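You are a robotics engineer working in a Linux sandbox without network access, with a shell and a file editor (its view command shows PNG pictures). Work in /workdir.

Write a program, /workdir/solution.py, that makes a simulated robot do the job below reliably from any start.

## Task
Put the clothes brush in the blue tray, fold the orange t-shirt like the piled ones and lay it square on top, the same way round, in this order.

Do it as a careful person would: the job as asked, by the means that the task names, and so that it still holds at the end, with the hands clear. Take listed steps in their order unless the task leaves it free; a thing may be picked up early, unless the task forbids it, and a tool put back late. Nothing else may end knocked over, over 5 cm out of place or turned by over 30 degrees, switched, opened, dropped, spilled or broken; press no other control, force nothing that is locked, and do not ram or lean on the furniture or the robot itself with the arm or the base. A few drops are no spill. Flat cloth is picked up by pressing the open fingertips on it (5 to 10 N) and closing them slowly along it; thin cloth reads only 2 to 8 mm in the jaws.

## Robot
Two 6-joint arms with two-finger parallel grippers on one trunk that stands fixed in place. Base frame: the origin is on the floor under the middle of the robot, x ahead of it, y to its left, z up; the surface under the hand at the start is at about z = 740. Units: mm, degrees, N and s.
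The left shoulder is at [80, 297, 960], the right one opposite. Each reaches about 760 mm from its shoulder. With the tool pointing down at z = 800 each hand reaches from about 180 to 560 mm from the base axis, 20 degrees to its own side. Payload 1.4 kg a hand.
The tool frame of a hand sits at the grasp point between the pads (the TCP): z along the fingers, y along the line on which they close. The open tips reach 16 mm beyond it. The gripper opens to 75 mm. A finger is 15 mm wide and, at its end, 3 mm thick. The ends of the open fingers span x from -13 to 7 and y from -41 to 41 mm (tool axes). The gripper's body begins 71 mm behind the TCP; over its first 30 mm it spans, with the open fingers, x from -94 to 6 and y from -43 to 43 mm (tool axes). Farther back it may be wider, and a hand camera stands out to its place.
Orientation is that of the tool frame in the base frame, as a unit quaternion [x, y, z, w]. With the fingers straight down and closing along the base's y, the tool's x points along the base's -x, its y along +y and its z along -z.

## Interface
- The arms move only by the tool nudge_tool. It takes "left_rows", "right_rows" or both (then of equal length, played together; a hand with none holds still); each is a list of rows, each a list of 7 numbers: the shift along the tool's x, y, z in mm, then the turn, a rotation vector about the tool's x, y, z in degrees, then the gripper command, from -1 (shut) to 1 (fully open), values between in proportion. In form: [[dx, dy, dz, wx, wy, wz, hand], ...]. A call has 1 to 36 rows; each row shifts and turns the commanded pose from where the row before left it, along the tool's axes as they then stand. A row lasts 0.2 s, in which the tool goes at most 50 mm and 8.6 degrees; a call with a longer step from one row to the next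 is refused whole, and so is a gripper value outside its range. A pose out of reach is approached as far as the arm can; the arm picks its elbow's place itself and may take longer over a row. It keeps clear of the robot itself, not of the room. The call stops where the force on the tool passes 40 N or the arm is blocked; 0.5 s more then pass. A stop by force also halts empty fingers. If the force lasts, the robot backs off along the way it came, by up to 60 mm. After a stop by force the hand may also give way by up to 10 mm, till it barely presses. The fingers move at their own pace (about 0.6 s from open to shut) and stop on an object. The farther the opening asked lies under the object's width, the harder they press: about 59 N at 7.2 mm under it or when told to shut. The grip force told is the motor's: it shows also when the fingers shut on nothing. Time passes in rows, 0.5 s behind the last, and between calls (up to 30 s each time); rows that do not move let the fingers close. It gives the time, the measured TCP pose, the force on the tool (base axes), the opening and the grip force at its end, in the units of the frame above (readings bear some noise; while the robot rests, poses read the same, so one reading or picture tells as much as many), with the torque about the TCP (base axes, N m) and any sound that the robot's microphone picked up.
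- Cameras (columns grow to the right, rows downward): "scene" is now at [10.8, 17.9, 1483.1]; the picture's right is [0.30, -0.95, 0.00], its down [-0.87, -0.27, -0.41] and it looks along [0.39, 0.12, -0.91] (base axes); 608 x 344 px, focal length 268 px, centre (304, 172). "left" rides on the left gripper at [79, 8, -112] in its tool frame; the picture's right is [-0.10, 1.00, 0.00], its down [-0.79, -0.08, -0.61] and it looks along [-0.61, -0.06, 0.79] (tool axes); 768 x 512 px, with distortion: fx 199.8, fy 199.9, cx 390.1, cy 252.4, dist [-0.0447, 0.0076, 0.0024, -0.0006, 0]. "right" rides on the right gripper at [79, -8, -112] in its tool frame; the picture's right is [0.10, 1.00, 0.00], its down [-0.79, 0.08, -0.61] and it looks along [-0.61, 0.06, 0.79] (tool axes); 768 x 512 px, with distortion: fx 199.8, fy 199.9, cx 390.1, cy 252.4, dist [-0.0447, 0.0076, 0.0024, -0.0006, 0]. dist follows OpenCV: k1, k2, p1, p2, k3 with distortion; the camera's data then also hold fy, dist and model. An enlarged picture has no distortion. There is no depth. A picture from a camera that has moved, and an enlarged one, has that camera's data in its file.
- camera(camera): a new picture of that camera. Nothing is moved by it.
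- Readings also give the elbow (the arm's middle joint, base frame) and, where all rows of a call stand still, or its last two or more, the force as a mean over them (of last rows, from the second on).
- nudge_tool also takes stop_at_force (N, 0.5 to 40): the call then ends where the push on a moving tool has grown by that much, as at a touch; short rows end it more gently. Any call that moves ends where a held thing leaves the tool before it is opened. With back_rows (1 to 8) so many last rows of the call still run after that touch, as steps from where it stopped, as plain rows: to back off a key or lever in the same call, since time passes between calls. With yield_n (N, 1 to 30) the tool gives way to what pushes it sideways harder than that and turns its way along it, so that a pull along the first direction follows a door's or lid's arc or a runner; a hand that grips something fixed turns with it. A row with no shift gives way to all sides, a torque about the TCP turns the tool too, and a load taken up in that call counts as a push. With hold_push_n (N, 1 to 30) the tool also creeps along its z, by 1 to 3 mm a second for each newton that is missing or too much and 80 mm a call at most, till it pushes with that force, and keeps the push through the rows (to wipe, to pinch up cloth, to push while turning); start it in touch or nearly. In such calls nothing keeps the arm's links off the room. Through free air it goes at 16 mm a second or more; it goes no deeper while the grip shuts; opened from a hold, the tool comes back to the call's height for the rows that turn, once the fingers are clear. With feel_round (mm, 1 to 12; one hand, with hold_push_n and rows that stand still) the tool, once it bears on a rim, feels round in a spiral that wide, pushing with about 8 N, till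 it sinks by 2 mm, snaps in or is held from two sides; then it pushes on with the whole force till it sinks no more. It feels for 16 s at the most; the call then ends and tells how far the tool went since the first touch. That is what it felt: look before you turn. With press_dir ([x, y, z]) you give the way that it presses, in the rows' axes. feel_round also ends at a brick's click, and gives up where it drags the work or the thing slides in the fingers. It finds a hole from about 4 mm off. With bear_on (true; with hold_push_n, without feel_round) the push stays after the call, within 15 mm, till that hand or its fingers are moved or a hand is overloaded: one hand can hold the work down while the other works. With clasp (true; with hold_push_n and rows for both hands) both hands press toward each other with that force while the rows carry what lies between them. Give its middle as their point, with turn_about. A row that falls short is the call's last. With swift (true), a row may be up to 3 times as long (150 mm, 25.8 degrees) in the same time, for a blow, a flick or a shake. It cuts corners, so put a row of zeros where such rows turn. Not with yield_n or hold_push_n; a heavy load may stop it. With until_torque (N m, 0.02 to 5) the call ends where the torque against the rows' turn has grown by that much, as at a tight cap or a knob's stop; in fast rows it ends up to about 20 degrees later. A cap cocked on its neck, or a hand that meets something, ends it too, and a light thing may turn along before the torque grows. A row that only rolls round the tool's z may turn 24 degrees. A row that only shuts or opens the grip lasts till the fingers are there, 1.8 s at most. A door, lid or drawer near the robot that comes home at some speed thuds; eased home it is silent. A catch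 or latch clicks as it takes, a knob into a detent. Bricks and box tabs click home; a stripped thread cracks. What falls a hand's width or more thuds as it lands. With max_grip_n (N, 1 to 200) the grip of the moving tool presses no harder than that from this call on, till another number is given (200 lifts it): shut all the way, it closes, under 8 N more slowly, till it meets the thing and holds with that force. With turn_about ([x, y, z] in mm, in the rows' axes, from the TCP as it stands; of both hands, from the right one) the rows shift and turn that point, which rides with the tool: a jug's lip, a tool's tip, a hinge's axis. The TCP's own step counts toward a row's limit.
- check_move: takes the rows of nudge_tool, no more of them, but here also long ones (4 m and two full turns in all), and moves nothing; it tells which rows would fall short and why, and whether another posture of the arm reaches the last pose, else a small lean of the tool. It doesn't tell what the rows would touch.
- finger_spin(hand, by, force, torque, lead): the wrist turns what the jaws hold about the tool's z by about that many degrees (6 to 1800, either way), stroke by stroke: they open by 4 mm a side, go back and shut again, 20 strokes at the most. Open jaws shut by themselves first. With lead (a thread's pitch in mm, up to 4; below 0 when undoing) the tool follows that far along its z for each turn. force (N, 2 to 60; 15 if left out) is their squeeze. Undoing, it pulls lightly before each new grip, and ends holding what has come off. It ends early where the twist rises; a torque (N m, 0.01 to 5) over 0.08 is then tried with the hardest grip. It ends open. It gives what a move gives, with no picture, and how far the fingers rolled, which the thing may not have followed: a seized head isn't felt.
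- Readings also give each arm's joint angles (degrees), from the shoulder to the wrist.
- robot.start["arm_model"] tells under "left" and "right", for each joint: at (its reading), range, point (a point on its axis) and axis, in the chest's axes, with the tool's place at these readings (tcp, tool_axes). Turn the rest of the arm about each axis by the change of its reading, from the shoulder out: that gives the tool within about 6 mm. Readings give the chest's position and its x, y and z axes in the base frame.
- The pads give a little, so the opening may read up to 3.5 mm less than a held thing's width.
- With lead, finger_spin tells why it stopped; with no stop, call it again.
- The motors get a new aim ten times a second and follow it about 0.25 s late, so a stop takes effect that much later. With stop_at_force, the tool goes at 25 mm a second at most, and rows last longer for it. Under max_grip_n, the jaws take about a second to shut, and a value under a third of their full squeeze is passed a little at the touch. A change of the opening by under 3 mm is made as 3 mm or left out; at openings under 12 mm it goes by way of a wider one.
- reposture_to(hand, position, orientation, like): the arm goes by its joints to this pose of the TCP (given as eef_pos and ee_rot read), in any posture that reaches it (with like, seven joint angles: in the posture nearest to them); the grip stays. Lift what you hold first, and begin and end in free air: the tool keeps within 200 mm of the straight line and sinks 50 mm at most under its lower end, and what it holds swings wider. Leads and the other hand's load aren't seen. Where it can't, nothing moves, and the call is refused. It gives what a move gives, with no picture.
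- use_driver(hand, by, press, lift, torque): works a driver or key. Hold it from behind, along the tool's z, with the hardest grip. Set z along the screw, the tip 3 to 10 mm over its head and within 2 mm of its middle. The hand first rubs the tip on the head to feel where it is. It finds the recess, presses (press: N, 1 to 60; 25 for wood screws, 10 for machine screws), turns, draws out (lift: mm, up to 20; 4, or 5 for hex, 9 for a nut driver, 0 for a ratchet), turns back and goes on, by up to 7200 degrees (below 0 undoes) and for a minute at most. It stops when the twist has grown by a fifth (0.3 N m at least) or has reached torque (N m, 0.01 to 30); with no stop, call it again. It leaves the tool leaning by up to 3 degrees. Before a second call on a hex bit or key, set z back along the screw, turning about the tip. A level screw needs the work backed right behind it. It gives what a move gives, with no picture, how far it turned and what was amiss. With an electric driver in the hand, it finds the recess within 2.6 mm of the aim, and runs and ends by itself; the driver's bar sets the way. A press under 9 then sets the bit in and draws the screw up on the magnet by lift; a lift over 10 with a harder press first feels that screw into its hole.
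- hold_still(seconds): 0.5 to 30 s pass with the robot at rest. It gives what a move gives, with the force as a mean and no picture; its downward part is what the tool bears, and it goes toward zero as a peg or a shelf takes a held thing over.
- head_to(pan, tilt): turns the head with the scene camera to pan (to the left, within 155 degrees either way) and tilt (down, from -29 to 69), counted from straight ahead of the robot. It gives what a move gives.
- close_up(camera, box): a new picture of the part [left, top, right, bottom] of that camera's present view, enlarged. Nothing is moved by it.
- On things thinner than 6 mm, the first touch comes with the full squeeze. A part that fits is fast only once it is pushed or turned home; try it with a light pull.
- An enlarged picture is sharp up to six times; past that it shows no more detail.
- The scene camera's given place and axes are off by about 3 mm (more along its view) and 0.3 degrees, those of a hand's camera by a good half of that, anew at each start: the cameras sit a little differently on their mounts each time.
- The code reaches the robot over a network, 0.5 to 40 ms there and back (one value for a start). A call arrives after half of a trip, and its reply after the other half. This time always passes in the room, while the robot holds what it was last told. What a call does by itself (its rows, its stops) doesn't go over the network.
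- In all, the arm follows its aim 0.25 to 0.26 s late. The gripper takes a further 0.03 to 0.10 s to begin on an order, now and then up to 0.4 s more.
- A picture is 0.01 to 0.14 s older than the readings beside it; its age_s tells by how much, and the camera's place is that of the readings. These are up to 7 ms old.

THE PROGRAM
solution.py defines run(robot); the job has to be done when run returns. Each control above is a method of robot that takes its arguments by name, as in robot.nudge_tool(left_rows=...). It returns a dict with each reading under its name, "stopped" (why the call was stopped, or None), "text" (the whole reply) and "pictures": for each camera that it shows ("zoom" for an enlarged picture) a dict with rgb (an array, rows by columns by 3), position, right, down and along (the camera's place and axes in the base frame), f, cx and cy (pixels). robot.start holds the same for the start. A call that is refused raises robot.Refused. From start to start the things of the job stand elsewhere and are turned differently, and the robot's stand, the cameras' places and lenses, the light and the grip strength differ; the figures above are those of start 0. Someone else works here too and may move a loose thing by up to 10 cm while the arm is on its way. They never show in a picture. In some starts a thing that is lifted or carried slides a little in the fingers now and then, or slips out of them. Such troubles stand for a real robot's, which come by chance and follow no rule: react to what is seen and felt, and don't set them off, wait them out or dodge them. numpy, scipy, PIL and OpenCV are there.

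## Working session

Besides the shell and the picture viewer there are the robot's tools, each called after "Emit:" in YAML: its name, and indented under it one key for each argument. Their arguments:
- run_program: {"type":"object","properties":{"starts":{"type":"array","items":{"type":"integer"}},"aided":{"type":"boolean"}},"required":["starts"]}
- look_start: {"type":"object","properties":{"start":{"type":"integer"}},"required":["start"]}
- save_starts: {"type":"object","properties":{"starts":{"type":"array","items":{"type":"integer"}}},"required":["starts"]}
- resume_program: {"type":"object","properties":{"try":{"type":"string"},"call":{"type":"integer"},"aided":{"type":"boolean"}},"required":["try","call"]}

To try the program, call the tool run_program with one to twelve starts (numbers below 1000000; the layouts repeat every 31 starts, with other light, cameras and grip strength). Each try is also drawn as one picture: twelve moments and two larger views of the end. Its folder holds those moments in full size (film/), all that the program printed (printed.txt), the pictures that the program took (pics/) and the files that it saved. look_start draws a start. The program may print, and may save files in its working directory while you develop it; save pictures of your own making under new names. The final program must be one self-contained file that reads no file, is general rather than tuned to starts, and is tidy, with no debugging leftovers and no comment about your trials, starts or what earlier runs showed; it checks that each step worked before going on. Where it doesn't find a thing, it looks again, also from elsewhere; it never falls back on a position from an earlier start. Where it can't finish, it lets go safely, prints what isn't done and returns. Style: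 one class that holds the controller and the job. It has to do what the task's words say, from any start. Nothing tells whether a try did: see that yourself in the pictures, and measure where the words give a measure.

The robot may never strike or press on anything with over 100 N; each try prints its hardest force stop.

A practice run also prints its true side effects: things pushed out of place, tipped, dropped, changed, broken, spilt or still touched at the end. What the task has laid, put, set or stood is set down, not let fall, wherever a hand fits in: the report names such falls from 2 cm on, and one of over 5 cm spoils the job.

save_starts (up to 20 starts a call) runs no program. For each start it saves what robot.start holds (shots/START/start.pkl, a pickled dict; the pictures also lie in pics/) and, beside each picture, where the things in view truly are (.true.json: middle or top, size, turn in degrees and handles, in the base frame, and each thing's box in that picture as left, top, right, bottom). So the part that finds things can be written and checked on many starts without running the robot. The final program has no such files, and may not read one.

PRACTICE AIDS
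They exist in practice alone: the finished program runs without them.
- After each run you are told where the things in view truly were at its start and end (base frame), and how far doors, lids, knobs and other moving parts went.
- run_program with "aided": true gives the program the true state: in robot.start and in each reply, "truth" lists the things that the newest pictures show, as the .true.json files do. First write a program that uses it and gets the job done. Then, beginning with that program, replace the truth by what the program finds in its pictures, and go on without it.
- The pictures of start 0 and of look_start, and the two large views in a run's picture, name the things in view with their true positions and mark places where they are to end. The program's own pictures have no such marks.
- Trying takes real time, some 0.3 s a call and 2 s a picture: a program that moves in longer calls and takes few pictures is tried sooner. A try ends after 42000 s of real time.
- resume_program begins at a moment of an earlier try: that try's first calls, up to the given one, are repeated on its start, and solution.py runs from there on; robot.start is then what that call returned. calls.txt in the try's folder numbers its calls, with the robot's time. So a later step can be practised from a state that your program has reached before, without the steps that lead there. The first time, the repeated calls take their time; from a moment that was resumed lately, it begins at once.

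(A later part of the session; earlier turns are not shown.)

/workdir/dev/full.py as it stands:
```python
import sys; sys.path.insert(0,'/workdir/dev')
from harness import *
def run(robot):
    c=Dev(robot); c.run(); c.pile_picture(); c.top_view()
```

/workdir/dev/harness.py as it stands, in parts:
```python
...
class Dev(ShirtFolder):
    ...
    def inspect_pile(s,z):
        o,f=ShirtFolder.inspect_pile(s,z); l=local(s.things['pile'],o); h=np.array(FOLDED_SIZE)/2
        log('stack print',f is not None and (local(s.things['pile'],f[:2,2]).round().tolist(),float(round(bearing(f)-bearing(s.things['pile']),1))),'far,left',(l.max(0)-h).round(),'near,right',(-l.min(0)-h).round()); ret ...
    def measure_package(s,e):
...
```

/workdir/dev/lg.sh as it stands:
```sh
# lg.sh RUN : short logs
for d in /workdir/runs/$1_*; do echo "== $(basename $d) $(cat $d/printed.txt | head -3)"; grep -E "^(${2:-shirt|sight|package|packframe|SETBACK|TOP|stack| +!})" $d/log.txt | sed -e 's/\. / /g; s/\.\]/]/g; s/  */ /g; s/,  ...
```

Emit:
run_program:
  starts: [559,563,568,574,579,586]

```text
start 559: the program ran to its end; ended at 222 s after 90 calls; force stops 0; side effects: none; picture: runs/032_start559/film.png
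truly, at the start (base frame, mm): clothes brush middle [270.0, -142.0, 757.0], turned -10.0 degrees; tee tray top [542.0, -237.0, 744.0], turned -95.0 degrees; orange t-shirt middle [454.0, 190.0, 742.0], its own corners (two of the hem, then the upper outer ends) [[204.0, -5.0, 742.0], [185.0, 359.0, 743.0], [567.0, 471.0, 743.0], [595.0, -77.0, 743.0]], the middle of its top edge [678.0, 202.0, 742.0], 100% lying open; folded club shirt middle [310.0, -307.0, 771.0], turned -86.0 degrees; folded club shirt middle [311.0, -313.0, 750.0], turned -89.0 degrees; blue tray middle [542.0, -237.0, 751.0], turned -95.0 degrees; paper tape roll middle [224.0, 510.0, 752.0], turned -90.0 degrees
truly, at the end (base frame, mm): clothes brush middle [543.0, -235.0, 761.0], turned 87.0 degrees; tee tray top [542.0, -237.0, 744.0], turned -95.0 degrees; orange t-shirt middle [301.0, -318.0, 795.0], its own corners (two of the hem, then the upper outer ends) [[402.0, -275.0, 800.0], [410.0, -360.0, 789.0], [350.0, -285.0, 800.0], [307.0, -330.0, 786.0]], the middle of its top edge [424.0, -306.0, 784.0], 28% lying open; paper tape roll middle [224.0, 510.0, 752.0], turned -90.0 degrees; remote middle [249.0, -670.0, 749.0], turned -10.0 degrees; preamp middle [389.0, -680.0, 751.0], turned -98.0 degrees; mailer left inner wall middle [306.0, -791.0, 741.0], turned to 0.0 degrees (shut 90.0, open 0.0); folded club shirt middle [310.0, -307.0, 771.0], turned -86.0 degrees; folded club shirt middle [311.0, -313.0, 750.0], turned -89.0 degrees; mailer left wall top middle [306.0, -825.0, 741.0], turned to 0.0 degrees (shut 90.0, open 0.0); mailer left outer wall middle [306.0, -860.0, 741.0], turned to -0.0 degrees (shut 90.0, open 0.0); badge carton middle [614.0, -470.0, 770.0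], turned -90.0 degrees; mailer left front ear middle [217.0, -869.0, 741.0], turned to -0.0 degrees (shut 90.0, open 0.0); mailer left back ear middle [395.0, -869.0, 741.0], turned to 0.0 degrees (shut 90.0, open 0.0); mailer left lid wing middle [486.0, -880.0, 741.0], turned to 0.0 degrees (shut 90.0, open 0.0)
truly, parts that move: mailer left inner wall turns from 90 (shut) to 0 (open) degrees: 0 at the start, 0 to 0 on the way, 0 at the end; mailer left lid wing turns from 90 (shut) to 0 (open) degrees: 0 at the start, 0 to 0 on the way, 0 at the end; mailer left back ear turns from 90 (shut) to 0 (open) degrees: 0 at the start, 0 to 0 on the way, 0 at the end; mailer left outer wall turns from 90 (shut) to 0 (open) degrees: -0 at the start, -0 to -0 on the way, -0 at the end; mailer left wall top turns from 90 (shut) to 0 (open) degrees: 0 at the start, 0 to 0 on the way, 0 at the end; mailer left front ear turns from 90 (shut) to 0 (open) degrees: -0 at the start, -0 to -0 on the way, -0 at the end

start 563: the program ran to its end; ended at 210 s after 89 calls; force stops 0; side effects: none; picture: runs/032_start563/film.png
truly, at the start (base frame, mm): clothes brush middle [395.0, -33.0, 757.0], turned 177.0 degrees; tee tray top [640.0, -183.0, 744.0], turned -87.0 degrees; orange t-shirt middle [554.0, 240.0, 742.0], its own corners (two of the hem, then the upper outer ends) [[304.0, 45.0, 742.0], [285.0, 409.0, 743.0], [667.0, 521.0, 743.0], [695.0, -27.0, 743.0]], the middle of its top edge [778.0, 252.0, 742.0], 100% lying open; folded club shirt middle [421.0, -230.0, 771.0], turned -83.0 degrees; folded club shirt middle [424.0, -234.0, 750.0], turned -86.0 degrees
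truly, at the end (base frame, mm): clothes brush middle [648.0, -174.0, 761.0], turned 88.0 degrees; tee tray top [640.0, -183.0, 744.0], turned -87.0 degrees; orange t-shirt middle [413.0, -234.0, 793.0], its own corners (two of the hem, then the upper outer ends) [[523.0, -111.0, 760.0], [498.0, -322.0, 796.0], [466.0, -220.0, 793.0], [509.0, -214.0, 789.0]], the middle of its top edge [529.0, -248.0, 783.0], 31% lying open; paper tape roll middle [324.0, 560.0, 752.0], turned -90.0 degrees; remote middle [349.0, -620.0, 749.0], turned -10.0 degrees; preamp middle [489.0, -630.0, 751.0], turned -98.0 degrees; mailer left inner wall middle [406.0, -741.0, 741.0], turned to 0.0 degrees (shut 90.0, open 0.0); mailer left wall top middle [406.0, -775.0, 741.0], turned to 0.0 degrees (shut 90.0, open 0.0); mailer left front ear middle [317.0, -819.0, 741.0], turned to -0.0 degrees (shut 90.0, open 0.0); mailer left outer wall middle [406.0, -810.0, 741.0], turned to -0.0 degrees (shut 90.0, open 0.0); mailer left back ear middle [495.0, -819.0, 741.0], turned to 0.0 degrees (shut 90.0, open 0.0); folded club shirt middle [421.0, -230.0, 771.0], turned -83.0 degrees; folded club shirt middle [424.0, -234.0, 750.0], turned -86.0 degrees; mailer front wall middle [316.0, -940.0, 741.0], turned to 0.0 degrees (shut 90.0, open 0.0); mailer left lid wing middle [586.0, -830.0, 741.0], turned to 0.0 degrees (shut 90.0, open 0.0)
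truly, parts that move: mailer left inner wall turns from 90 (shut) to 0 (open) degrees: 0 at the start, 0 to 0 on the way, 0 at the end; mailer left wall top turns from 90 (shut) to 0 (open) degrees: 0 at the start, 0 to 0 on the way, 0 at the end; mailer left front ear turns from 90 (shut) to 0 (open) degrees: -0 at the start, -0 to -0 on the way, -0 at the end; mailer left outer wall turns from 90 (shut) to 0 (open) degrees: -0 at the start, -0 to -0 on the way, -0 at the end; mailer left back ear turns from 90 (shut) to 0 (open) degrees: 0 at the start, 0 to 0 on the way, 0 at the end; mailer left lid wing turns from 90 (shut) to 0 (open) degrees: 0 at the start, 0 to 0 on the way, 0 at the end; mailer front wall turns from 90 (shut) to 0 (open) degrees: 0 at the start, 0 to 0 on the way, 0 at the end
Not done: lay the t-shirt on the pile (the t-shirt does not lie square on the pile).

start 568: the program ran to its end; ended at 247 s after 93 calls; force stops 0; side effects: none; picture: runs/032_start568/film.png
truly, at the start (base frame, mm): clothes brush middle [348.0, -11.0, 757.0], turned 12.0 degrees; tee tray top [599.0, -212.0, 744.0], turned -114.0 degrees; orange t-shirt middle [504.0, 240.0, 742.0], its own corners (two of the hem, then the upper outer ends) [[254.0, 45.0, 742.0], [235.0, 409.0, 743.0], [617.0, 521.0, 743.0], [645.0, -27.0, 743.0]], the middle of its top edge [728.0, 252.0, 742.0], 100% lying open; folded club shirt middle [362.0, -289.0, 771.0], turned -89.0 degrees; folded club shirt middle [360.0, -297.0, 750.0], turned -92.0 degrees; blue tray middle [599.0, -212.0, 751.0], turned -114.0 degrees; paper tape roll middle [274.0, 560.0, 752.0], turned -90.0 degrees
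truly, at the end (base frame, mm): clothes brush middle [605.0, -195.0, 761.0], turned -108.0 degrees; tee tray top [599.0, -212.0, 744.0], turned -114.0 degrees; orange t-shirt middle [369.0, -276.0, 793.0], its own corners (two of the hem, then the upper outer ends) [[477.0, -216.0, 784.0], [493.0, -377.0, 775.0], [442.0, -256.0, 796.0], [404.0, -292.0, 799.0]], the middle of its top edge [482.0, -256.0, 784.0], 28% lying open; paper tape roll middle [274.0, 560.0, 752.0], turned -90.0 degrees; remote middle [299.0, -620.0, 749.0], turned -10.0 degrees; preamp middle [439.0, -630.0, 751.0], turned -98.0 degrees; mailer left inner wall middle [356.0, -741.0, 741.0], turned to 0.0 degrees (shut 90.0, open 0.0); folded club shirt middle [363.0, -289.0, 771.0], turned -89.0 degrees; folded club shirt middle [360.0, -297.0, 750.0], turned -92.0 degrees; mailer left wall top middle [356.0, -775.0, 741.0], turned to 0.0 degrees (shut 90.0, open 0.0); mailer left outer wall middle [356.0, -810.0, 741.0], turned to -0.0 degrees (shut 90.0, open 0.0); mailer left front ear middle [267.0, -819.0, 741.0], turned to -0.0 degrees (shut 90.0, open 0.0); mailer left back ear middle [445.0, -819.0, 741.0], turned to 0.0 degrees (shut 90.0, open 0.0); badge carton middle [664.0, -420.0, 770.0], turned -90.0 degrees; mailer left lid wing middle [536.0, -830.0, 741.0], turned to 0.0 degrees (shut 90.0, open 0.0)
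truly, parts that move: mailer left inner wall turns from 90 (shut) to 0 (open) degrees: 0 at the start, 0 to 0 on the way, 0 at the end; mailer left wall top turns from 90 (shut) to 0 (open) degrees: 0 at the start, 0 to 0 on the way, 0 at the end; mailer left outer wall turns from 90 (shut) to 0 (open) degrees: -0 at the start, -0 to -0 on the way, -0 at the end; mailer left back ear turns from 90 (shut) to 0 (open) degrees: 0 at the start, 0 to 0 on the way, 0 at the end; mailer left lid wing turns from 90 (shut) to 0 (open) degrees: 0 at the start, 0 to 0 on the way, 0 at the end; mailer left front ear turns from 90 (shut) to 0 (open) degrees: -0 at the start, -0 to -0 on the way, -0 at the end
Not done: lay the t-shirt on the pile (the t-shirt does not lie square on the pile).

start 574: the program ran to its end; ended at 238 s after 91 calls; force stops 0; side effects: none; picture: runs/032_start574/film.png
truly, at the start (base frame, mm): clothes brush middle [456.0, -222.0, 757.0], turned -4.0 degrees; tee tray top [609.0, -375.0, 744.0], turned -94.0 degrees; orange t-shirt middle [494.0, 74.0, 742.0], its own corners (two of the hem, then the upper outer ends) [[246.0, -124.0, 742.0], [223.0, 240.0, 743.0], [604.0, 356.0, 743.0], [638.0, -192.0, 743.0]], the middle of its top edge [718.0, 88.0, 742.0], 100% lying open; folded club shirt middle [366.0, -425.0, 771.0], turned -89.0 degrees; folded club shirt middle [364.0, -433.0, 750.0], turned -91.0 degrees; blue tray middle [609.0, -375.0, 751.0], turned -94.0 degrees; paper tape roll middle [274.0, 410.0, 752.0], turned -90.0 degrees
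truly, at the end (base frame, mm): clothes brush middle [622.0, -371.0, 761.0], turned 92.0 degrees; tee tray top [609.0, -375.0, 744.0], turned -94.0 degrees; orange t-shirt middle [381.0, -429.0, 793.0], its own corners (two of the hem, then the upper outer ends) [[492.0, -367.0, 789.0], [489.0, -480.0, 791.0], [429.0, -407.0, 803.0], [440.0, -415.0, 786.0]], the middle of its top edge [499.0, -440.0, 785.0], 29% lying open; folded club shirt middle [366.0, -425.0, 771.0], turned -89.0 degrees; folded club shirt middle [364.0, -433.0, 750.0], turned -91.0 degrees; paper tape roll middle [274.0, 410.0, 752.0], turned -90.0 degrees; remote middle [299.0, -770.0, 749.0], turned -10.0 degrees; preamp middle [439.0, -780.0, 751.0], turned -98.0 degrees; badge carton middle [664.0, -570.0, 770.0], turned -90.0 degrees; mailer left inner wall middle [356.0, -891.0, 741.0], turned to 0.0 degrees (shut 90.0, open 0.0); blue tray middle [609.0, -375.0, 751.0], turned -94.0 degrees; mailer left wall top middle [356.0, -925.0, 741.0], turned to 0.0 degrees (shut 90.0, open 0.0)
truly, parts that move: mailer left inner wall turns from 90 (shut) to 0 (open) degrees: 0 at the start, 0 to 0 on the way, 0 at the end; mailer left wall top turns from 90 (shut) to 0 (open) degrees: 0 at the start, 0 to 0 on the way, 0 at the end

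start 579: the program ran to its end; ended at 268 s after 105 calls; force stops 0; side effects: none; picture: runs/032_start579/film.png
truly, at the start (base frame, mm): clothes brush middle [333.0, -129.0, 757.0], turned -9.0 degrees; tee tray top [589.0, -308.0, 744.0], turned -95.0 degrees; orange t-shirt middle [504.0, 190.0, 742.0], its own corners (two of the hem, then the upper outer ends) [[254.0, -5.0, 742.0], [235.0, 359.0, 743.0], [617.0, 471.0, 743.0], [645.0, -77.0, 743.0]], the middle of its top edge [728.0, 202.0, 742.0], 100% lying open; folded club shirt middle [370.0, -341.0, 771.0], turned -94.0 degrees; folded club shirt middle [367.0, -352.0, 750.0], turned -97.0 degrees; blue tray middle [589.0, -308.0, 751.0], turned -95.0 degrees
truly, at the end (base frame, mm): clothes brush middle [596.0, -297.0, 761.0], turned -93.0 degrees; tee tray top [589.0, -308.0, 744.0], turned -95.0 degrees; orange t-shirt middle [383.0, -349.0, 794.0], its own corners (two of the hem, then the upper outer ends) [[513.0, -294.0, 779.0], [494.0, -433.0, 773.0], [434.0, -328.0, 801.0], [434.0, -363.0, 786.0]], the middle of its top edge [495.0, -361.0, 786.0], 29% lying open; paper tape roll middle [274.0, 510.0, 752.0], turned -90.0 degrees; remote middle [299.0, -670.0, 749.0], turned -10.0 degrees; preamp middle [439.0, -680.0, 751.0], turned -98.0 degrees; folded club shirt middle [370.0, -341.0, 771.0], turned -94.0 degrees; folded club shirt middle [367.0, -352.0, 750.0], turned -97.0 degrees; mailer left inner wall middle [356.0, -791.0, 741.0], turned to 0.0 degrees (shut 90.0, open 0.0); mailer left wall top middle [356.0, -825.0, 741.0], turned to 0.0 degrees (shut 90.0, open 0.0); mailer left outer wall middle [356.0, -860.0, 741.0], turned to -0.0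 degrees (shut 90.0, open 0.0); mailer left front ear middle [267.0, -869.0, 741.0], turned to -0.0 degrees (shut 90.0, open 0.0); mailer left back ear middle [445.0, -869.0, 741.0], turned to 0.0 degrees (shut 90.0, open 0.0); badge carton middle [664.0, -470.0, 770.0], turned -90.0 degrees; blue tray middle [589.0, -308.0, 751.0], turned -95.0 degrees
truly, parts that move: mailer left inner wall turns from 90 (shut) to 0 (open) degrees: 0 at the start, 0 to 0 on the way, 0 at the end; mailer left outer wall turns from 90 (shut) to 0 (open) degrees: -0 at the start, -0 to -0 on the way, -0 at the end; mailer left front ear turns from 90 (shut) to 0 (open) degrees: -0 at the start, -0 to -0 on the way, -0 at the end; mailer left back ear turns from 90 (shut) to 0 (open) degrees: 0 at the start, 0 to 0 on the way, 0 at the end; mailer left wall top turns from 90 (shut) to 0 (open) degrees: 0 at the start, 0 to 0 on the way, 0 at the end

start 586: the program ran to its end; ended at 223 s after 85 calls; force stops 0; side effects: none; picture: runs/032_start586/film.png
truly, at the start (base frame, mm): clothes brush middle [448.0, 19.0, 757.0], turned -27.0 degrees; tee tray top [647.0, -142.0, 744.0], turned -62.0 degrees; orange t-shirt middle [504.0, 290.0, 742.0], its own corners (two of the hem, then the upper outer ends) [[254.0, 95.0, 742.0], [235.0, 459.0, 743.0], [617.0, 571.0, 743.0], [645.0, 23.0, 743.0]], the middle of its top edge [728.0, 302.0, 742.0], 100% lying open; folded club shirt middle [368.0, -219.0, 771.0], turned -83.0 degrees; folded club shirt middle [371.0, -223.0, 750.0], turned -86.0 degrees; blue tray middle [647.0, -142.0, 751.0], turned -62.0 degrees
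truly, at the end (base frame, mm): clothes brush middle [643.0, -143.0, 761.0], turned 117.0 degrees; tee tray top [647.0, -142.0, 744.0], turned -62.0 degrees; orange t-shirt middle [346.0, -221.0, 796.0], its own corners (two of the hem, then the upper outer ends) [[433.0, -151.0, 786.0], [437.0, -243.0, 792.0], [393.0, -184.0, 793.0], [396.0, -253.0, 796.0]], the middle of its top edge [483.0, -219.0, 783.0], 28% lying open; remote middle [299.0, -570.0, 749.0], turned -10.0 degrees; paper tape roll middle [274.0, 610.0, 752.0], turned -90.0 degrees; preamp middle [439.0, -580.0, 751.0], turned -98.0 degrees; mailer left inner wall middle [356.0, -691.0, 741.0], turned to 0.0 degrees (shut 90.0, open 0.0); mailer left wall top middle [356.0, -725.0, 741.0], turned to 0.0 degrees (shut 90.0, open 0.0); mailer left outer wall middle [356.0, -760.0, 741.0], turned to -0.0 degrees (shut 90.0, open 0.0); mailer left front ear middle [267.0, -769.0, 741.0], turned to -0.0 degrees (shut 90.0, open 0.0); mailer left back ear middle [445.0, -769.0, 741.0], turned to 0.0 degrees (shut 90.0, open 0.0); mailer left lid wing middle [536.0, -780.0, 741.0], turned to 0.0 degrees (shut 90.0, open 0.0); mailer front wall middle [266.0, -890.0, 741.0], turned to 0.0 degrees (shut 90.0, open 0.0); mailer middle [356.0, -890.0, 741.0], turned -90.0 degrees; folded club shirt middle [368.0, -219.0, 771.0], turned -83.0 degrees; folded club shirt middle [371.0, -223.0, 750.0], turned -86.0 degrees
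truly, parts that move: mailer left inner wall turns from 90 (shut) to 0 (open) degrees: 0 at the start, 0 to 0 on the way, 0 at the end; mailer left wall top turns from 90 (shut) to 0 (open) degrees: 0 at the start, 0 to 0 on the way, 0 at the end; mailer left outer wall turns from 90 (shut) to 0 (open) degrees: -0 at the start, -0 to -0 on the way, -0 at the end; mailer left back ear turns from 90 (shut) to 0 (open) degrees: 0 at the start, 0 to 0 on the way, 0 at the end; mailer left lid wing turns from 90 (shut) to 0 (open) degrees: 0 at the start, 0 to 0 on the way, 0 at the end; mailer back wall turns from 90 (shut) to 0 (open) degrees: -0 at the start, -0 to -0 on the way, -0 at the end; mailer front wall turns from 90 (shut) to 0 (open) degrees: 0 at the start, 0 to 0 on the way, 0 at the end; mailer left front ear turns from 90 (shut) to 0 (open) degrees: -0 at the start, -0 to -0 on the way, -0 at the end
```

```bash
cd /workdir/dev; sh lg.sh 032 'packframe|SETBACK|TOP|stack| +!' | tr '\n' ';' | sed 's/== /\n/g; s/packframe/pf/g; s/stack print//g; s/cam [^;]*;//; s/far,left/FL/g; s/near,right/NR/g' | cut -c1-420; python row.py 032 all 'move_shirt$,fold_in_half,turn_round$,pile.,top' 220 760 -110 270 0.5 10
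```

```text
032_start559 ;pf [491 64] 2.8 [244 211];pf [389 67] 166.9 [244 208]; ([-31.0,10.0],0.5) FL [-8 3] NR [ 3 -12]; ([-13.0,-13.0],-0.5) FL [-0 7] NR [6 9];TOP size [260 230] box [258 227] angle -2.9 
032_start563 Not done: lay the t-shirt on the pile (the t-shirt does not lie square on the pile).;pf [535 73] 2.4 [247 214];pf [440 101] 179.6 [246 211]; ([-31.0,11.0],0.1) FL [-9 2] NR [ 8 -11]; ([-20.0,4.0],-16.1) FL [ 0 14] NR [14 29];TOP size [250 274] box [244 276] angle -10.7 cam [ -37 -15 1061];
032_start568 Not done: lay the t-shirt on the pile (the t-shirt does not lie square on the pile).;pf [503 90] -0.2 [242 208];pf [383 48] 170.4 [248 205]; ([-31.0,11.0],-1.0) FL [-9 2] NR [ 7 -12]; ([-9.0,18.0],7.1) FL [11 33] NR [11 -0];TOP size [254 255] box [250 256] angle 2.2 cam [ -25 -9 1068];
032_start574 ;pf [504 76] 0.5 [239 220];pf [380 58] 178.2 [243 217]; ([-31.0,14.0],0.5) FL [-9 6] NR [ 6 -14]; ([3.0,-7.0],-4.5) FL [28 13] NR [10 8];TOP size [273 241] box [259 238] angle -11.1 cam [ -27 2 1070];
032_start579 ;SETBACK flip the pinch missed the cloth;pf [509 82] -0.0 [242 212];pf [390 65] 168.7 [247 213]; ([-30.0,12.0],0.2) FL [-10 2] NR [ 7 -13]; ([-5.0,-10.0],-1.9) FL [20 6] NR [12 16];TOP size [264 246] box [250 246] angle -6.5 cam [ -28 -7 1070];
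032_start586 ;pf [485 101] -3.7 [236 205];pf [371 102] 167.7 [254 208]; ([-31.0,10.0],0.2) FL [-9 2] NR [ 5 -11]; ([-8.0,-7.0],1.8) FL [-2 5] NR [ 8 -2];TOP size [262 238] box [264 224] angle 5.4 cam [ -27 -15 1070];
```

View /workdir/dev/t.png

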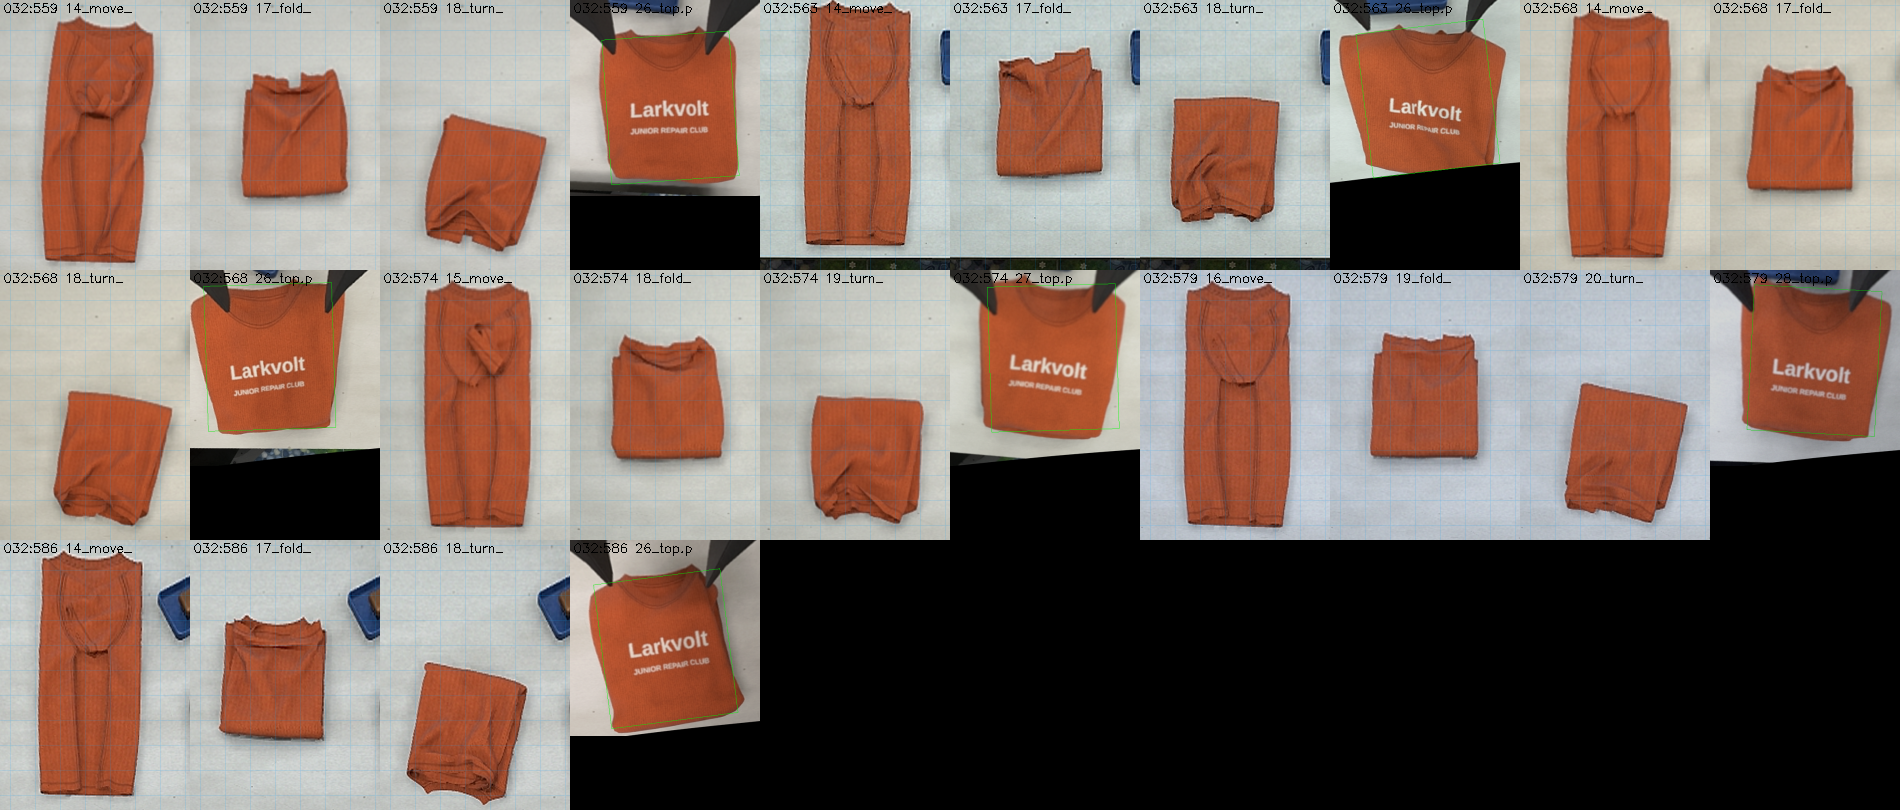

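```bash
cd /workdir/dev; wc -l job.py harness.py full.py; sed -n 1,420p job.py
```

```text
  915 job.py
  119 harness.py
    4 full.py
 1038 total
"""Puts the clothes brush in the tray, folds the t-shirt and lays it on the pile.

The shirt lies face down. Its sides are folded in and its hem is laid on its collar. The package is then
turned round on the table, picked up by its fold and laid on the pile, which turns it face up.
Lengths are in mm and angles in degrees, save the joints' angles. Places on the shirt are (u, v):
u runs from the middle of the hem to the collar, v to the left of that line.
"""
import re

import cv2
import numpy as np
from scipy.spatial import cKDTree
from scipy.spatial.transform import Rotation

HANDS = ("left", "right")
UP = np.array([0.0, 0.0, 1.0])
TABLE = 740.0
PILE_TOP = TABLE + 41
BRUSH_SIZE, TRAY_SIZE, FOLDED_SIZE = (124, 40), (185, 95), (244, 215)
# How far from the shirt's middle its left (1) and right (-1) side are turned over, at the hem and at the sleeve.
HEM_LINE, SLEEVE_LINE = {1: 102, -1: 106}, {1: 111, -1: 115}
MAP_X, MAP_Y = (150, 880), (-680, 700)
HIDDEN = 190  # the chest hides the table up to this x
VIEWS = ((0, 60), (-20, 55), (20, 55), (0, 48))

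TIP = np.array([-3.0, 0.0, 16.0])
JOINTS = [0, 1, 3, 4, 5, 6]
STIFFNESS = np.array([80.0, 80.0, 80.0, 20.0, 20.0, 20.0])
# Balls that wrap an arm at the joint angles UPRIGHT: link, then x, y, z from the shoulder, then radius.
UPRIGHT = np.radians([0, 0, 90, 90, 90, 0])
BALLS = np.array([[1, 20, 0, 0, 58], [1, 20, 0, 120, 42], [1, 15, 0, 241, 57], [2, 44, 36, 315, 52],
                  [2, 44, -36, 315, 52], [2, 116, 0, 328, 40], [2, 166, 0, 328, 38], [2, 214, 0, 332, 42],
                  [3, 265, 0, 317, 52], [3, 326, 0, 255, 43], [4, 270, 0, 255, 35], [5, 267, 0, 225, 33],
                  [5, 130, 0, 202, 10], [5, 170, 0, 200, 3], [5, 225, 0, 84, 18], [5, 219, 38, 140, 4],
                  [5, 219, -38, 140, 4], [5, 308, 32, 140, 7], [5, 308, -32, 140, 7]], float)
# The corners of a gripper's body and camera, in its tool frame.
CORNERS = np.array([[6, 43, -71], [6, -43, -71], [-94, 43, -71], [-94, -43, -71],
                    [104, 20, -100], [104, -20, -100], [75, 20, -88], [75, -20, -88]], float)


def unit(v):
    return np.asarray(v, float) / np.linalg.norm(v)


def at_height(p, z):
    return np.array([p[0], p[1], z], float)


def left_of(d):
    return np.array([-d[1], d[0]])


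def heading(d):
    return np.degrees(np.arctan2(d[1], d[0]))


def toward(degrees):
    return np.array([np.cos(np.radians(degrees)), np.sin(np.radians(degrees))])


def wrapped(degrees, period=360):
    return (degrees + period / 2) % period - period / 2


def turn(axis, degrees):
    return Rotation.from_rotvec(unit(axis) * np.radians(degrees)).as_matrix()


def lean(direction, degrees):
    """The rotation that swings downward fingers out in this level direction."""
    return turn([direction[1], -direction[0], 0.0], degrees)


def facing(yaw, tilt=0.0):
    """Fingers down, closing across the heading yaw, and swung out along it by tilt."""
    return lean(toward(yaw), tilt) @ turn(UP, yaw) @ np.diag([-1.0, 1.0, -1.0])


def rotvec(matrix):
    return Rotation.from_matrix(matrix).as_rotvec()


def blend(a, b, share):
    return a @ Rotation.from_rotvec(rotvec(a.T @ b) * share).as_matrix()


def frame(origin, degrees):
    """A frame on the table, as a 3 x 3 matrix."""
    return np.array([[*toward(degrees), 0], [*toward(degrees + 90), 0], [*origin, 1]]).T


def placed(f, points):
    return np.asarray(points, float) @ f[:2, :2].T + f[:2, 2]


def local(f, points):
    return (np.asarray(points, float) - f[:2, 2]) @ f[:2, :2]


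def bearing(f):
    return heading(f[:2, 0])


def by_hand(goals):
    return {hand: [g[hand] for g in goals] for hand in goals[0]}


def orange(red, green, blue):
    return (green < 0.62 * red) & (blue < 0.46 * red) & (red > 0.15)


def brown(red, green, blue):
    return (green > 0.6 * red) & (green < 0.86 * red) & (blue < 0.72 * red) & (red > 0.12) & (red < 0.7)


def bluish(red, green, blue):
    return (blue > 1.45 * red) & (blue > 1.2 * green) & (blue > 0.1)


def outlines(mask, least):
    """The outlines of the patches in a view from above, as points on the table."""
    mask = cv2.morphologyEx(mask.astype(np.uint8), cv2.MORPH_OPEN, np.ones((5, 5), np.uint8))
    found = cv2.findContours(mask, cv2.RETR_EXTERNAL, cv2.CHAIN_APPROX_NONE)[0]
    return [c[:, 0, ::-1] + np.array([MAP_X[0], MAP_Y[0]], float) for c in found if cv2.contourArea(c) > least]


def filled(outline):
    mask = np.zeros((MAP_X[1] - MAP_X[0], MAP_Y[1] - MAP_Y[0]), np.uint8)
    return cv2.fillPoly(mask, [np.round(outline - [MAP_X[0], MAP_Y[0]])[:, ::-1].astype(np.int32)], 1)


def area(outline):
    return cv2.contourArea(outline.astype(np.float32))


def box_of(outline, along=None):
    """The tightest rectangle: its frame, length and width. It runs nearest to along, or else the long way."""
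    centre, size, angle = cv2.minAreaRect(outline.astype(np.float32))
    if along is None:
        along = wrapped(angle + 90 * (size[0] < size[1]), 180)
    f = frame(centre, along + wrapped(angle - along, 90))
    return (f, *np.ptp(local(f, outline), axis=0))


def outermost(outline, direction, inset):
    """The point farthest in this direction that lies at least inset inside the outline."""
    inside = np.argwhere(cv2.distanceTransform(filled(outline), cv2.DIST_L2, 5) >= inset) + [MAP_X[0], MAP_Y[0]]
    return inside[np.argmax(inside @ direction)].astype(float)


def normals(outline):
    along = np.roll(outline, -6, 0) - np.roll(outline, 6, 0)
    return np.c_[-along[:, 1], along[:, 0]] / (np.linalg.norm(along, axis=1)[:, None] + 1e-9)


def register(old, new, motion):
    """Refines the rigid motion that takes the unchanged stretches of the old outline onto the new one."""
    tree, old_normals, new_normals = cKDTree(new), normals(old), normals(new)
    for limit in np.r_[np.linspace(40, 4, 20), [4] * 5]:
        points = placed(motion, old)
        distance, nearest = tree.query(points)
        alike = np.sum(old_normals @ motion[:2, :2].T * new_normals[nearest], 1) > 0.9
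        use = (distance < limit) & alike & (points[:, 0] > 195)
        if use.sum() < 30:
            break
        centre, normal = points[use].mean(0), new_normals[nearest[use]]
        arm = points[use] - centre
        slope = np.c_[normal, (arm[:, 0] * normal[:, 1] - arm[:, 1] * normal[:, 0]) / 200]
        gap = np.sum((new[nearest[use]] - points[use]) * normal, 1)
        step = np.linalg.solve(slope.T @ slope + 2 * np.eye(3), slope.T @ gap)
        motion = frame(centre + step[:2], np.degrees(step[2] / 200)) @ frame(-centre, 0) @ motion
    return motion


class Halt(Exception):
    """The job cannot be finished."""


class Setback(Exception):
    """One attempt at a step has failed."""


class ShirtFolder:
    def __init__(self, robot):
        self.robot, self.state = robot, robot.start
        self.arms = {h: self.read_arm(robot.start["arm_model"][h], robot.start["chest position"]) for h in HANDS}
        self.aim, self.joints, self.astray, self.gap = {}, {}, set(), dict.fromkeys(HANDS, 75.0)
        self.view = self.scene = self.shirt = self.outline = self.cuffs = self.front = None
        self.things = {}
        for hand in HANDS:
            self.read_pose(hand)
        self.rest = {h: self.solve({h: (np.array([310.0, side * 560.0, 945.0]), facing(side * 35, 10))}, self.joints)[h]
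                     for h, side in zip(HANDS, (1, -1))}

    # ------------------------------------------------------------------ kinematics

    def read_arm(self, model, chest):
        axes = np.array([unit(model["axis"][j]) for j in JOINTS])
        limits = np.radians(np.array(model["range"])[JOINTS] + [4.0, -4.0])
        limits[2, 0] = np.radians(34.0)
        arm = dict(zero=np.radians(np.array(model["at"])[JOINTS]), limits=limits, axes=axes,
                   cross=np.array([np.cross(np.eye(3), a) for a in axes]),
                   points=np.array(model["point"])[JOINTS] + chest, tcp=np.array(model["tcp"]) + chest,
                   tool=Rotation.from_matrix(np.array(model["tool_axes"]).T).as_matrix())
        rot, shift = (a[0, BALLS[:, 0].astype(int)] for a in self.links(arm, UPRIGHT))
        arm["balls"] = np.einsum("bji,bj->bi", rot, BALLS[:, 1:4] + at_height(arm["points"][0], chest[2]) - shift)
        return arm

    def shoulder(self, hand):
        return self.arms[hand]["points"][0, :2]

    @staticmethod
    def links(arm, q):
        """How each link is turned and shifted against the arm's model, for a batch of joint sets."""
        q = np.atleast_2d(q)
        rots, shifts = [np.tile(np.eye(3), (len(q), 1, 1))], [np.zeros((len(q), 3))]
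        for k, point, angle in zip(arm["cross"], arm["points"], (q - arm["zero"]).T[..., None, None]):
            rots.append(rots[-1] @ (np.eye(3) + np.sin(angle) * k + (1 - np.cos(angle)) * (k @ k)))
            shifts.append(shifts[-1] + (rots[-2] - rots[-1]) @ point)
        return np.stack(rots[1:], 1), np.stack(shifts[1:], 1)

    def forward(self, hand, q):
        """TCP, tool axes and ball centres, for a batch of joint sets."""
        arm, link = self.arms[hand], BALLS[:, 0].astype(int)
        rot, shift = self.links(arm, q)
        return (rot[:, 5] @ arm["tcp"] + shift[:, 5], rot[:, 5] @ arm["tool"],
                np.einsum("nbij,bj->nbi", rot[:, link], arm["balls"]) + shift[:, link])

    def pose(self, hand, q):
        """Fingertip place and tool axes at these joints."""
        tcp, rot, _ = self.forward(hand, q)
        return tcp[0] + rot[0] @ TIP, rot[0]

    def pressing(self, hand, q, force):
        """The joint aim that makes the soft arm press straight down with this force."""
        arm = self.arms[hand]
        rot, shift = self.links(arm, q)
        tcp = rot[:, 5] @ arm["tcp"] + shift[:, 5]
        lever = tcp[:, None] - np.einsum("nlij,lj->nli", rot, arm["points"]) - shift
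        rise = np.cross(np.einsum("nlij,lj->nli", rot, arm["axes"]), lever)[..., 2]
        return q - (force * rise / 1000 / STIFFNESS).reshape(np.shape(q))

    def pressed(self, joints, force):
        return {h: self.pressing(h, q, force) for h, q in joints.items()}

    @staticmethod
    def room(shapes):
        """How far the balls are from the other arm's, and from the robot's body."""
        radii = BALLS[:, 4]
        apart = np.linalg.norm(shapes["left"][:, :, None] - shapes["right"][:, None], axis=-1) - radii[:, None] - radii
        gaps = [apart.reshape(len(apart), -1) - 16]
        for centres in shapes.values():
            x, y, z = np.broadcast_to(centres, (len(apart),) + centres.shape[1:])[:, 8:].transpose(2, 0, 1)
            ahead, above = x - 164, z - 861
            chest = np.hypot(np.maximum(ahead, 0), np.maximum(above, 0)) + np.minimum(np.maximum(ahead, above), 0)
            shoulder = np.sqrt((x - 64) ** 2 + (np.abs(y) - 299) ** 2 + np.maximum(z - 1017, 0) ** 2) - 60
            gaps += [chest - radii[8:] - 12, shoulder - radii[8:] - 14]
        return np.concatenate(gaps, 1)

    def ground(self, points):
        """The height of the table under these points, with the pile and the tray on it."""
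        height = np.full(points.shape[:-1], TABLE)
        for name, size in (("pile", FOLDED_SIZE), ("tray", TRAY_SIZE)):
            if name in self.things:
                beyond = (np.abs(local(self.things[name], points[..., :2])) - np.array(size) / 2).max(-1)
                height = np.maximum(height, PILE_TOP - np.maximum(beyond - 15, 0))
        return height

    def solve(self, goals, start, force=0.0, level=False, margin=0.0):
        """Joints that bring each hand's fingertips to its goal, with the tool turned as near to the wish as can be.

        With level, both fingertips stay at one height; with force, the arm also keeps clear while it presses.
        """
        hands = list(goals)
        before = q = np.concatenate([start[h] for h in hands])
        low, high = np.concatenate([self.arms[h]["limits"] for h in hands]).T
        idle = {h: self.forward(h, start[h])[2] for h in HANDS}

        def misfit(batch):
            shapes, pressed = dict(idle), dict(idle)
            terms = [0.3 * (batch - before), 300 * (batch - np.clip(batch, low, high))]
            for i, hand in enumerate(hands):
                joints = batch[:, 6 * i:6 * i + 6]
                tcp, rot, shapes[hand] = self.forward(hand, joints)
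                corners = tcp[:, None] + CORNERS @ rot.transpose(0, 2, 1)
                terms += [tcp + rot @ TIP - goals[hand][0], 6.0 * rotvec(rot @ goals[hand][1].T),
                          np.minimum(corners[..., 2] - TABLE - 1.3 * (self.ground(corners) - TABLE) - 10, 0)]
                if level:
                    terms.append(100.0 * rot[:, 2:, 1])
                if force:
                    pressed[hand] = self.forward(hand, self.pressing(hand, joints, force))[2]
            terms += [np.minimum(self.room(s) - margin, 0) for s in ((shapes, pressed) if force else (shapes,))]
            return np.concatenate(terms, 1)

        probe, damping = np.vstack([np.zeros(len(q)), 1e-5 * np.eye(len(q))]), 1.0
        terms = misfit(q + probe)
        for count in range(60):
            slope = (terms[1:] - terms[0]) / 1e-5
            step = -np.linalg.solve(slope @ slope.T + damping * np.eye(len(q)), slope @ terms[0])
            step *= min(1.0, 0.3 / max(np.abs(step).max(), 1e-9))
            trial = misfit(q + step + probe)
            slack = 40.0 if damping <= 1.0 and count < 25 else 0.0
            if trial[0] @ trial[0] < terms[0] @ terms[0] + slack:
                q, terms, damping = q + step, trial, max(damping / 4, 1.0)
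            else:
                damping *= 8
            if np.abs(step).max() < 1e-3:
                break
        return {h: q[6 * i:6 * i + 6] for i, h in enumerate(hands)}

    def reach(self, goals, **limits):
        """Joints for these goals, sought from a posture in the middle of the joints' ranges."""
        seed = dict(self.rest)
        for hand, (tip, _) in goals.items():
            arm = self.arms[hand]
            swing = heading(tip - arm["points"][0]) - heading(arm["points"][3] - arm["points"][0])
            seed[hand] = np.r_[arm["zero"][0] + np.radians(swing) * arm["axes"][0, 2], np.radians([45, 85, 40, 90, 0])]
        return self.solve(goals, seed, **limits)

    def plan(self, waypoints, start=None, **limits):
        """Joint sets along a list of goals."""
        now, steps = {**self.joints, **(start or {})}, []
        for goals in waypoints:
            steps.append(self.solve(goals, now, **limits))
            now.update(steps[-1])
        return steps

    def transit(self, target, clear=TABLE + 120):
        """Joint sets that lead to the target by a way that keeps the fingers high."""
        shares, ways = np.linspace(0, 1, 41), {}
        for hand, q in target.items():
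            tcp, rot, _ = self.forward(hand, self.joints[hand] + shares[:, None] * (q - self.joints[hand]))
            tips = tcp + rot @ TIP
            straight = tips[0] + shares[:, None] * (tips[-1] - tips[0])
            tips[:, :2] = np.where(straight[:, :1] > tips[:, :1], straight[:, :2], tips[:, :2])
            cones = [tips[i, 2] + np.linalg.norm(tips[:, :2] - tips[i, :2], axis=1) for i in (0, -1)]
            tips[:, 2] = np.maximum(straight[:, 2], np.minimum(clear, np.minimum(*cones)))
            ways[hand] = (tips, rot)
        effort = np.max([np.maximum(np.linalg.norm(np.diff(t, axis=0), axis=1) / 42,
                                    np.linalg.norm(rotvec(r[:-1].transpose(0, 2, 1) @ r[1:]), axis=1) / 0.125)
                         for t, r in ways.values()], axis=0)
        picks = np.nonzero(np.diff(np.floor(np.r_[0, np.cumsum(effort)])))[0] + 1
        waypoints = [{h: (t[i], r[i]) for h, (t, r) in ways.items()} for i in picks if i < 40]
        return self.plan(waypoints, margin=8.0) + [target]

    def tilt_for(self, hand, spot, least=0.0):
        """How far the fingers must swing out for the arm to reach this spot on the table."""
        return float(np.clip((np.linalg.norm(spot - self.shoulder(hand)) - 440) / 5.2, least, 42))

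    # ------------------------------------------------------------------ motion

    def read_pose(self, hand):
        self.aim[hand] = (np.array(self.state[hand + "_eef_pos"], float),
                          Rotation.from_quat(self.state[hand + "_ee_rot"]).as_matrix())
        self.joints[hand] = np.radians(np.array(self.state[hand + "_joint angles"])[JOINTS])

    def read_tip(self, hand):
        return self.state[hand + "_eef_pos"] + Rotation.from_quat(self.state[hand + "_ee_rot"]).apply(TIP)

    def shortfall(self):
        """By how much each soft arm now rests off its aim."""
        return {h: np.clip(self.pose(h, self.joints[h])[0] - self.read_tip(h), -15, 15) for h in HANDS}

    def rows_for(self, steps, gaps):
        """The rows of nudge_tool for these joint sets and openings, and what is commanded after each row."""
        aim, rows, ends = dict(self.aim), {h: [] for h in steps[0]}, []
        for step, gap in zip(steps, gaps):
            goal = {h: [a[0] for a in self.forward(h, q)[:2]] for h, q in step.items()}
            parts = max(max(np.linalg.norm(p - aim[h][0]) / 49, np.linalg.norm(rotvec(aim[h][1].T @ r)) / 0.148)
                        for h, (p, r) in goal.items())
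            for remaining in range(int(parts) + 1, 0, -1):
                for hand, (p, r) in goal.items():
                    p0, r0 = aim[hand]
                    p1, r1 = aim[hand] = (p0 + (p - p0) / remaining, blend(r0, r, 1 / remaining))
                    grip = (self.gap[hand] if gap is None else gap) / 37.5 - 1
                    rows[hand].append(np.r_[r0.T @ (p1 - p0), np.degrees(rotvec(r0.T @ r1)), grip].tolist())
                ends.append((dict(aim), step, gap))
        return rows, ends

    def play(self, steps, gaps=None):
        """Moves through these joint sets; gaps is the opening, or one for each set."""
        rows, ends = self.rows_for(steps, gaps if isinstance(gaps, list) else [gaps] * len(steps))
        done = 0
        while done < len(ends):
            self.state = self.robot.nudge_tool(**{h + "_rows": r[done:done + 36] for h, r in rows.items()})
            short = re.search(r"out of reach[^\n]*?row (\d+)", self.state["text"])
            done = min(done + (int(short[1]) if short else 36), len(ends))
            aim, step, gap = ends[done - 1]
            self.aim.update(aim)
            self.joints.update(step)
            if gap is not None:
                self.gap.update(dict.fromkeys(rows, gap))
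            if short or self.state["stopped"]:
                self.astray.update(rows)
            if self.state["stopped"]:
                for hand in rows:
                    self.read_pose(hand)
                raise Setback(self.state["stopped"])

    def park(self):
        """Takes the hands out of the camera's way, and sets anew the aim of one that fell short of it."""
        away = {h: q for h, q in self.rest.items() if np.abs(q - self.joints[h]).max() > 0.05}
        if away:
            self.play(self.transit(away), 75.0)
        for hand in sorted(self.astray):
            position, rot = self.aim[hand]
            self.state = self.robot.reposture_to(
                hand=hand, position=position.tolist(), orientation=Rotation.from_matrix(rot).as_quat().tolist(),
                like=np.insert(np.degrees(self.joints[hand]), 2, 0.0).tolist())
        self.astray.clear()

    def raised(self, joints, heights, back=0.0, **limits):
        """Joint sets with the hands at these heights over their place, drawn back along the fingers by a share."""
        now = {h: self.pose(h, q) for h, q in joints.items()}
        return self.plan([{h: (p + d * ((1 - back) * UP - back * r[:, 2]), r) for h, (p, r) in now.items()}
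                          for d in heights], joints, **limits)

    def release(self, hands, gap=25.0):
        here = {h: self.joints[h] for h in hands}
        self.play([here] * 3 + self.raised(here, (12, 30, 55, 80, 105), back=0.6), gap)
```

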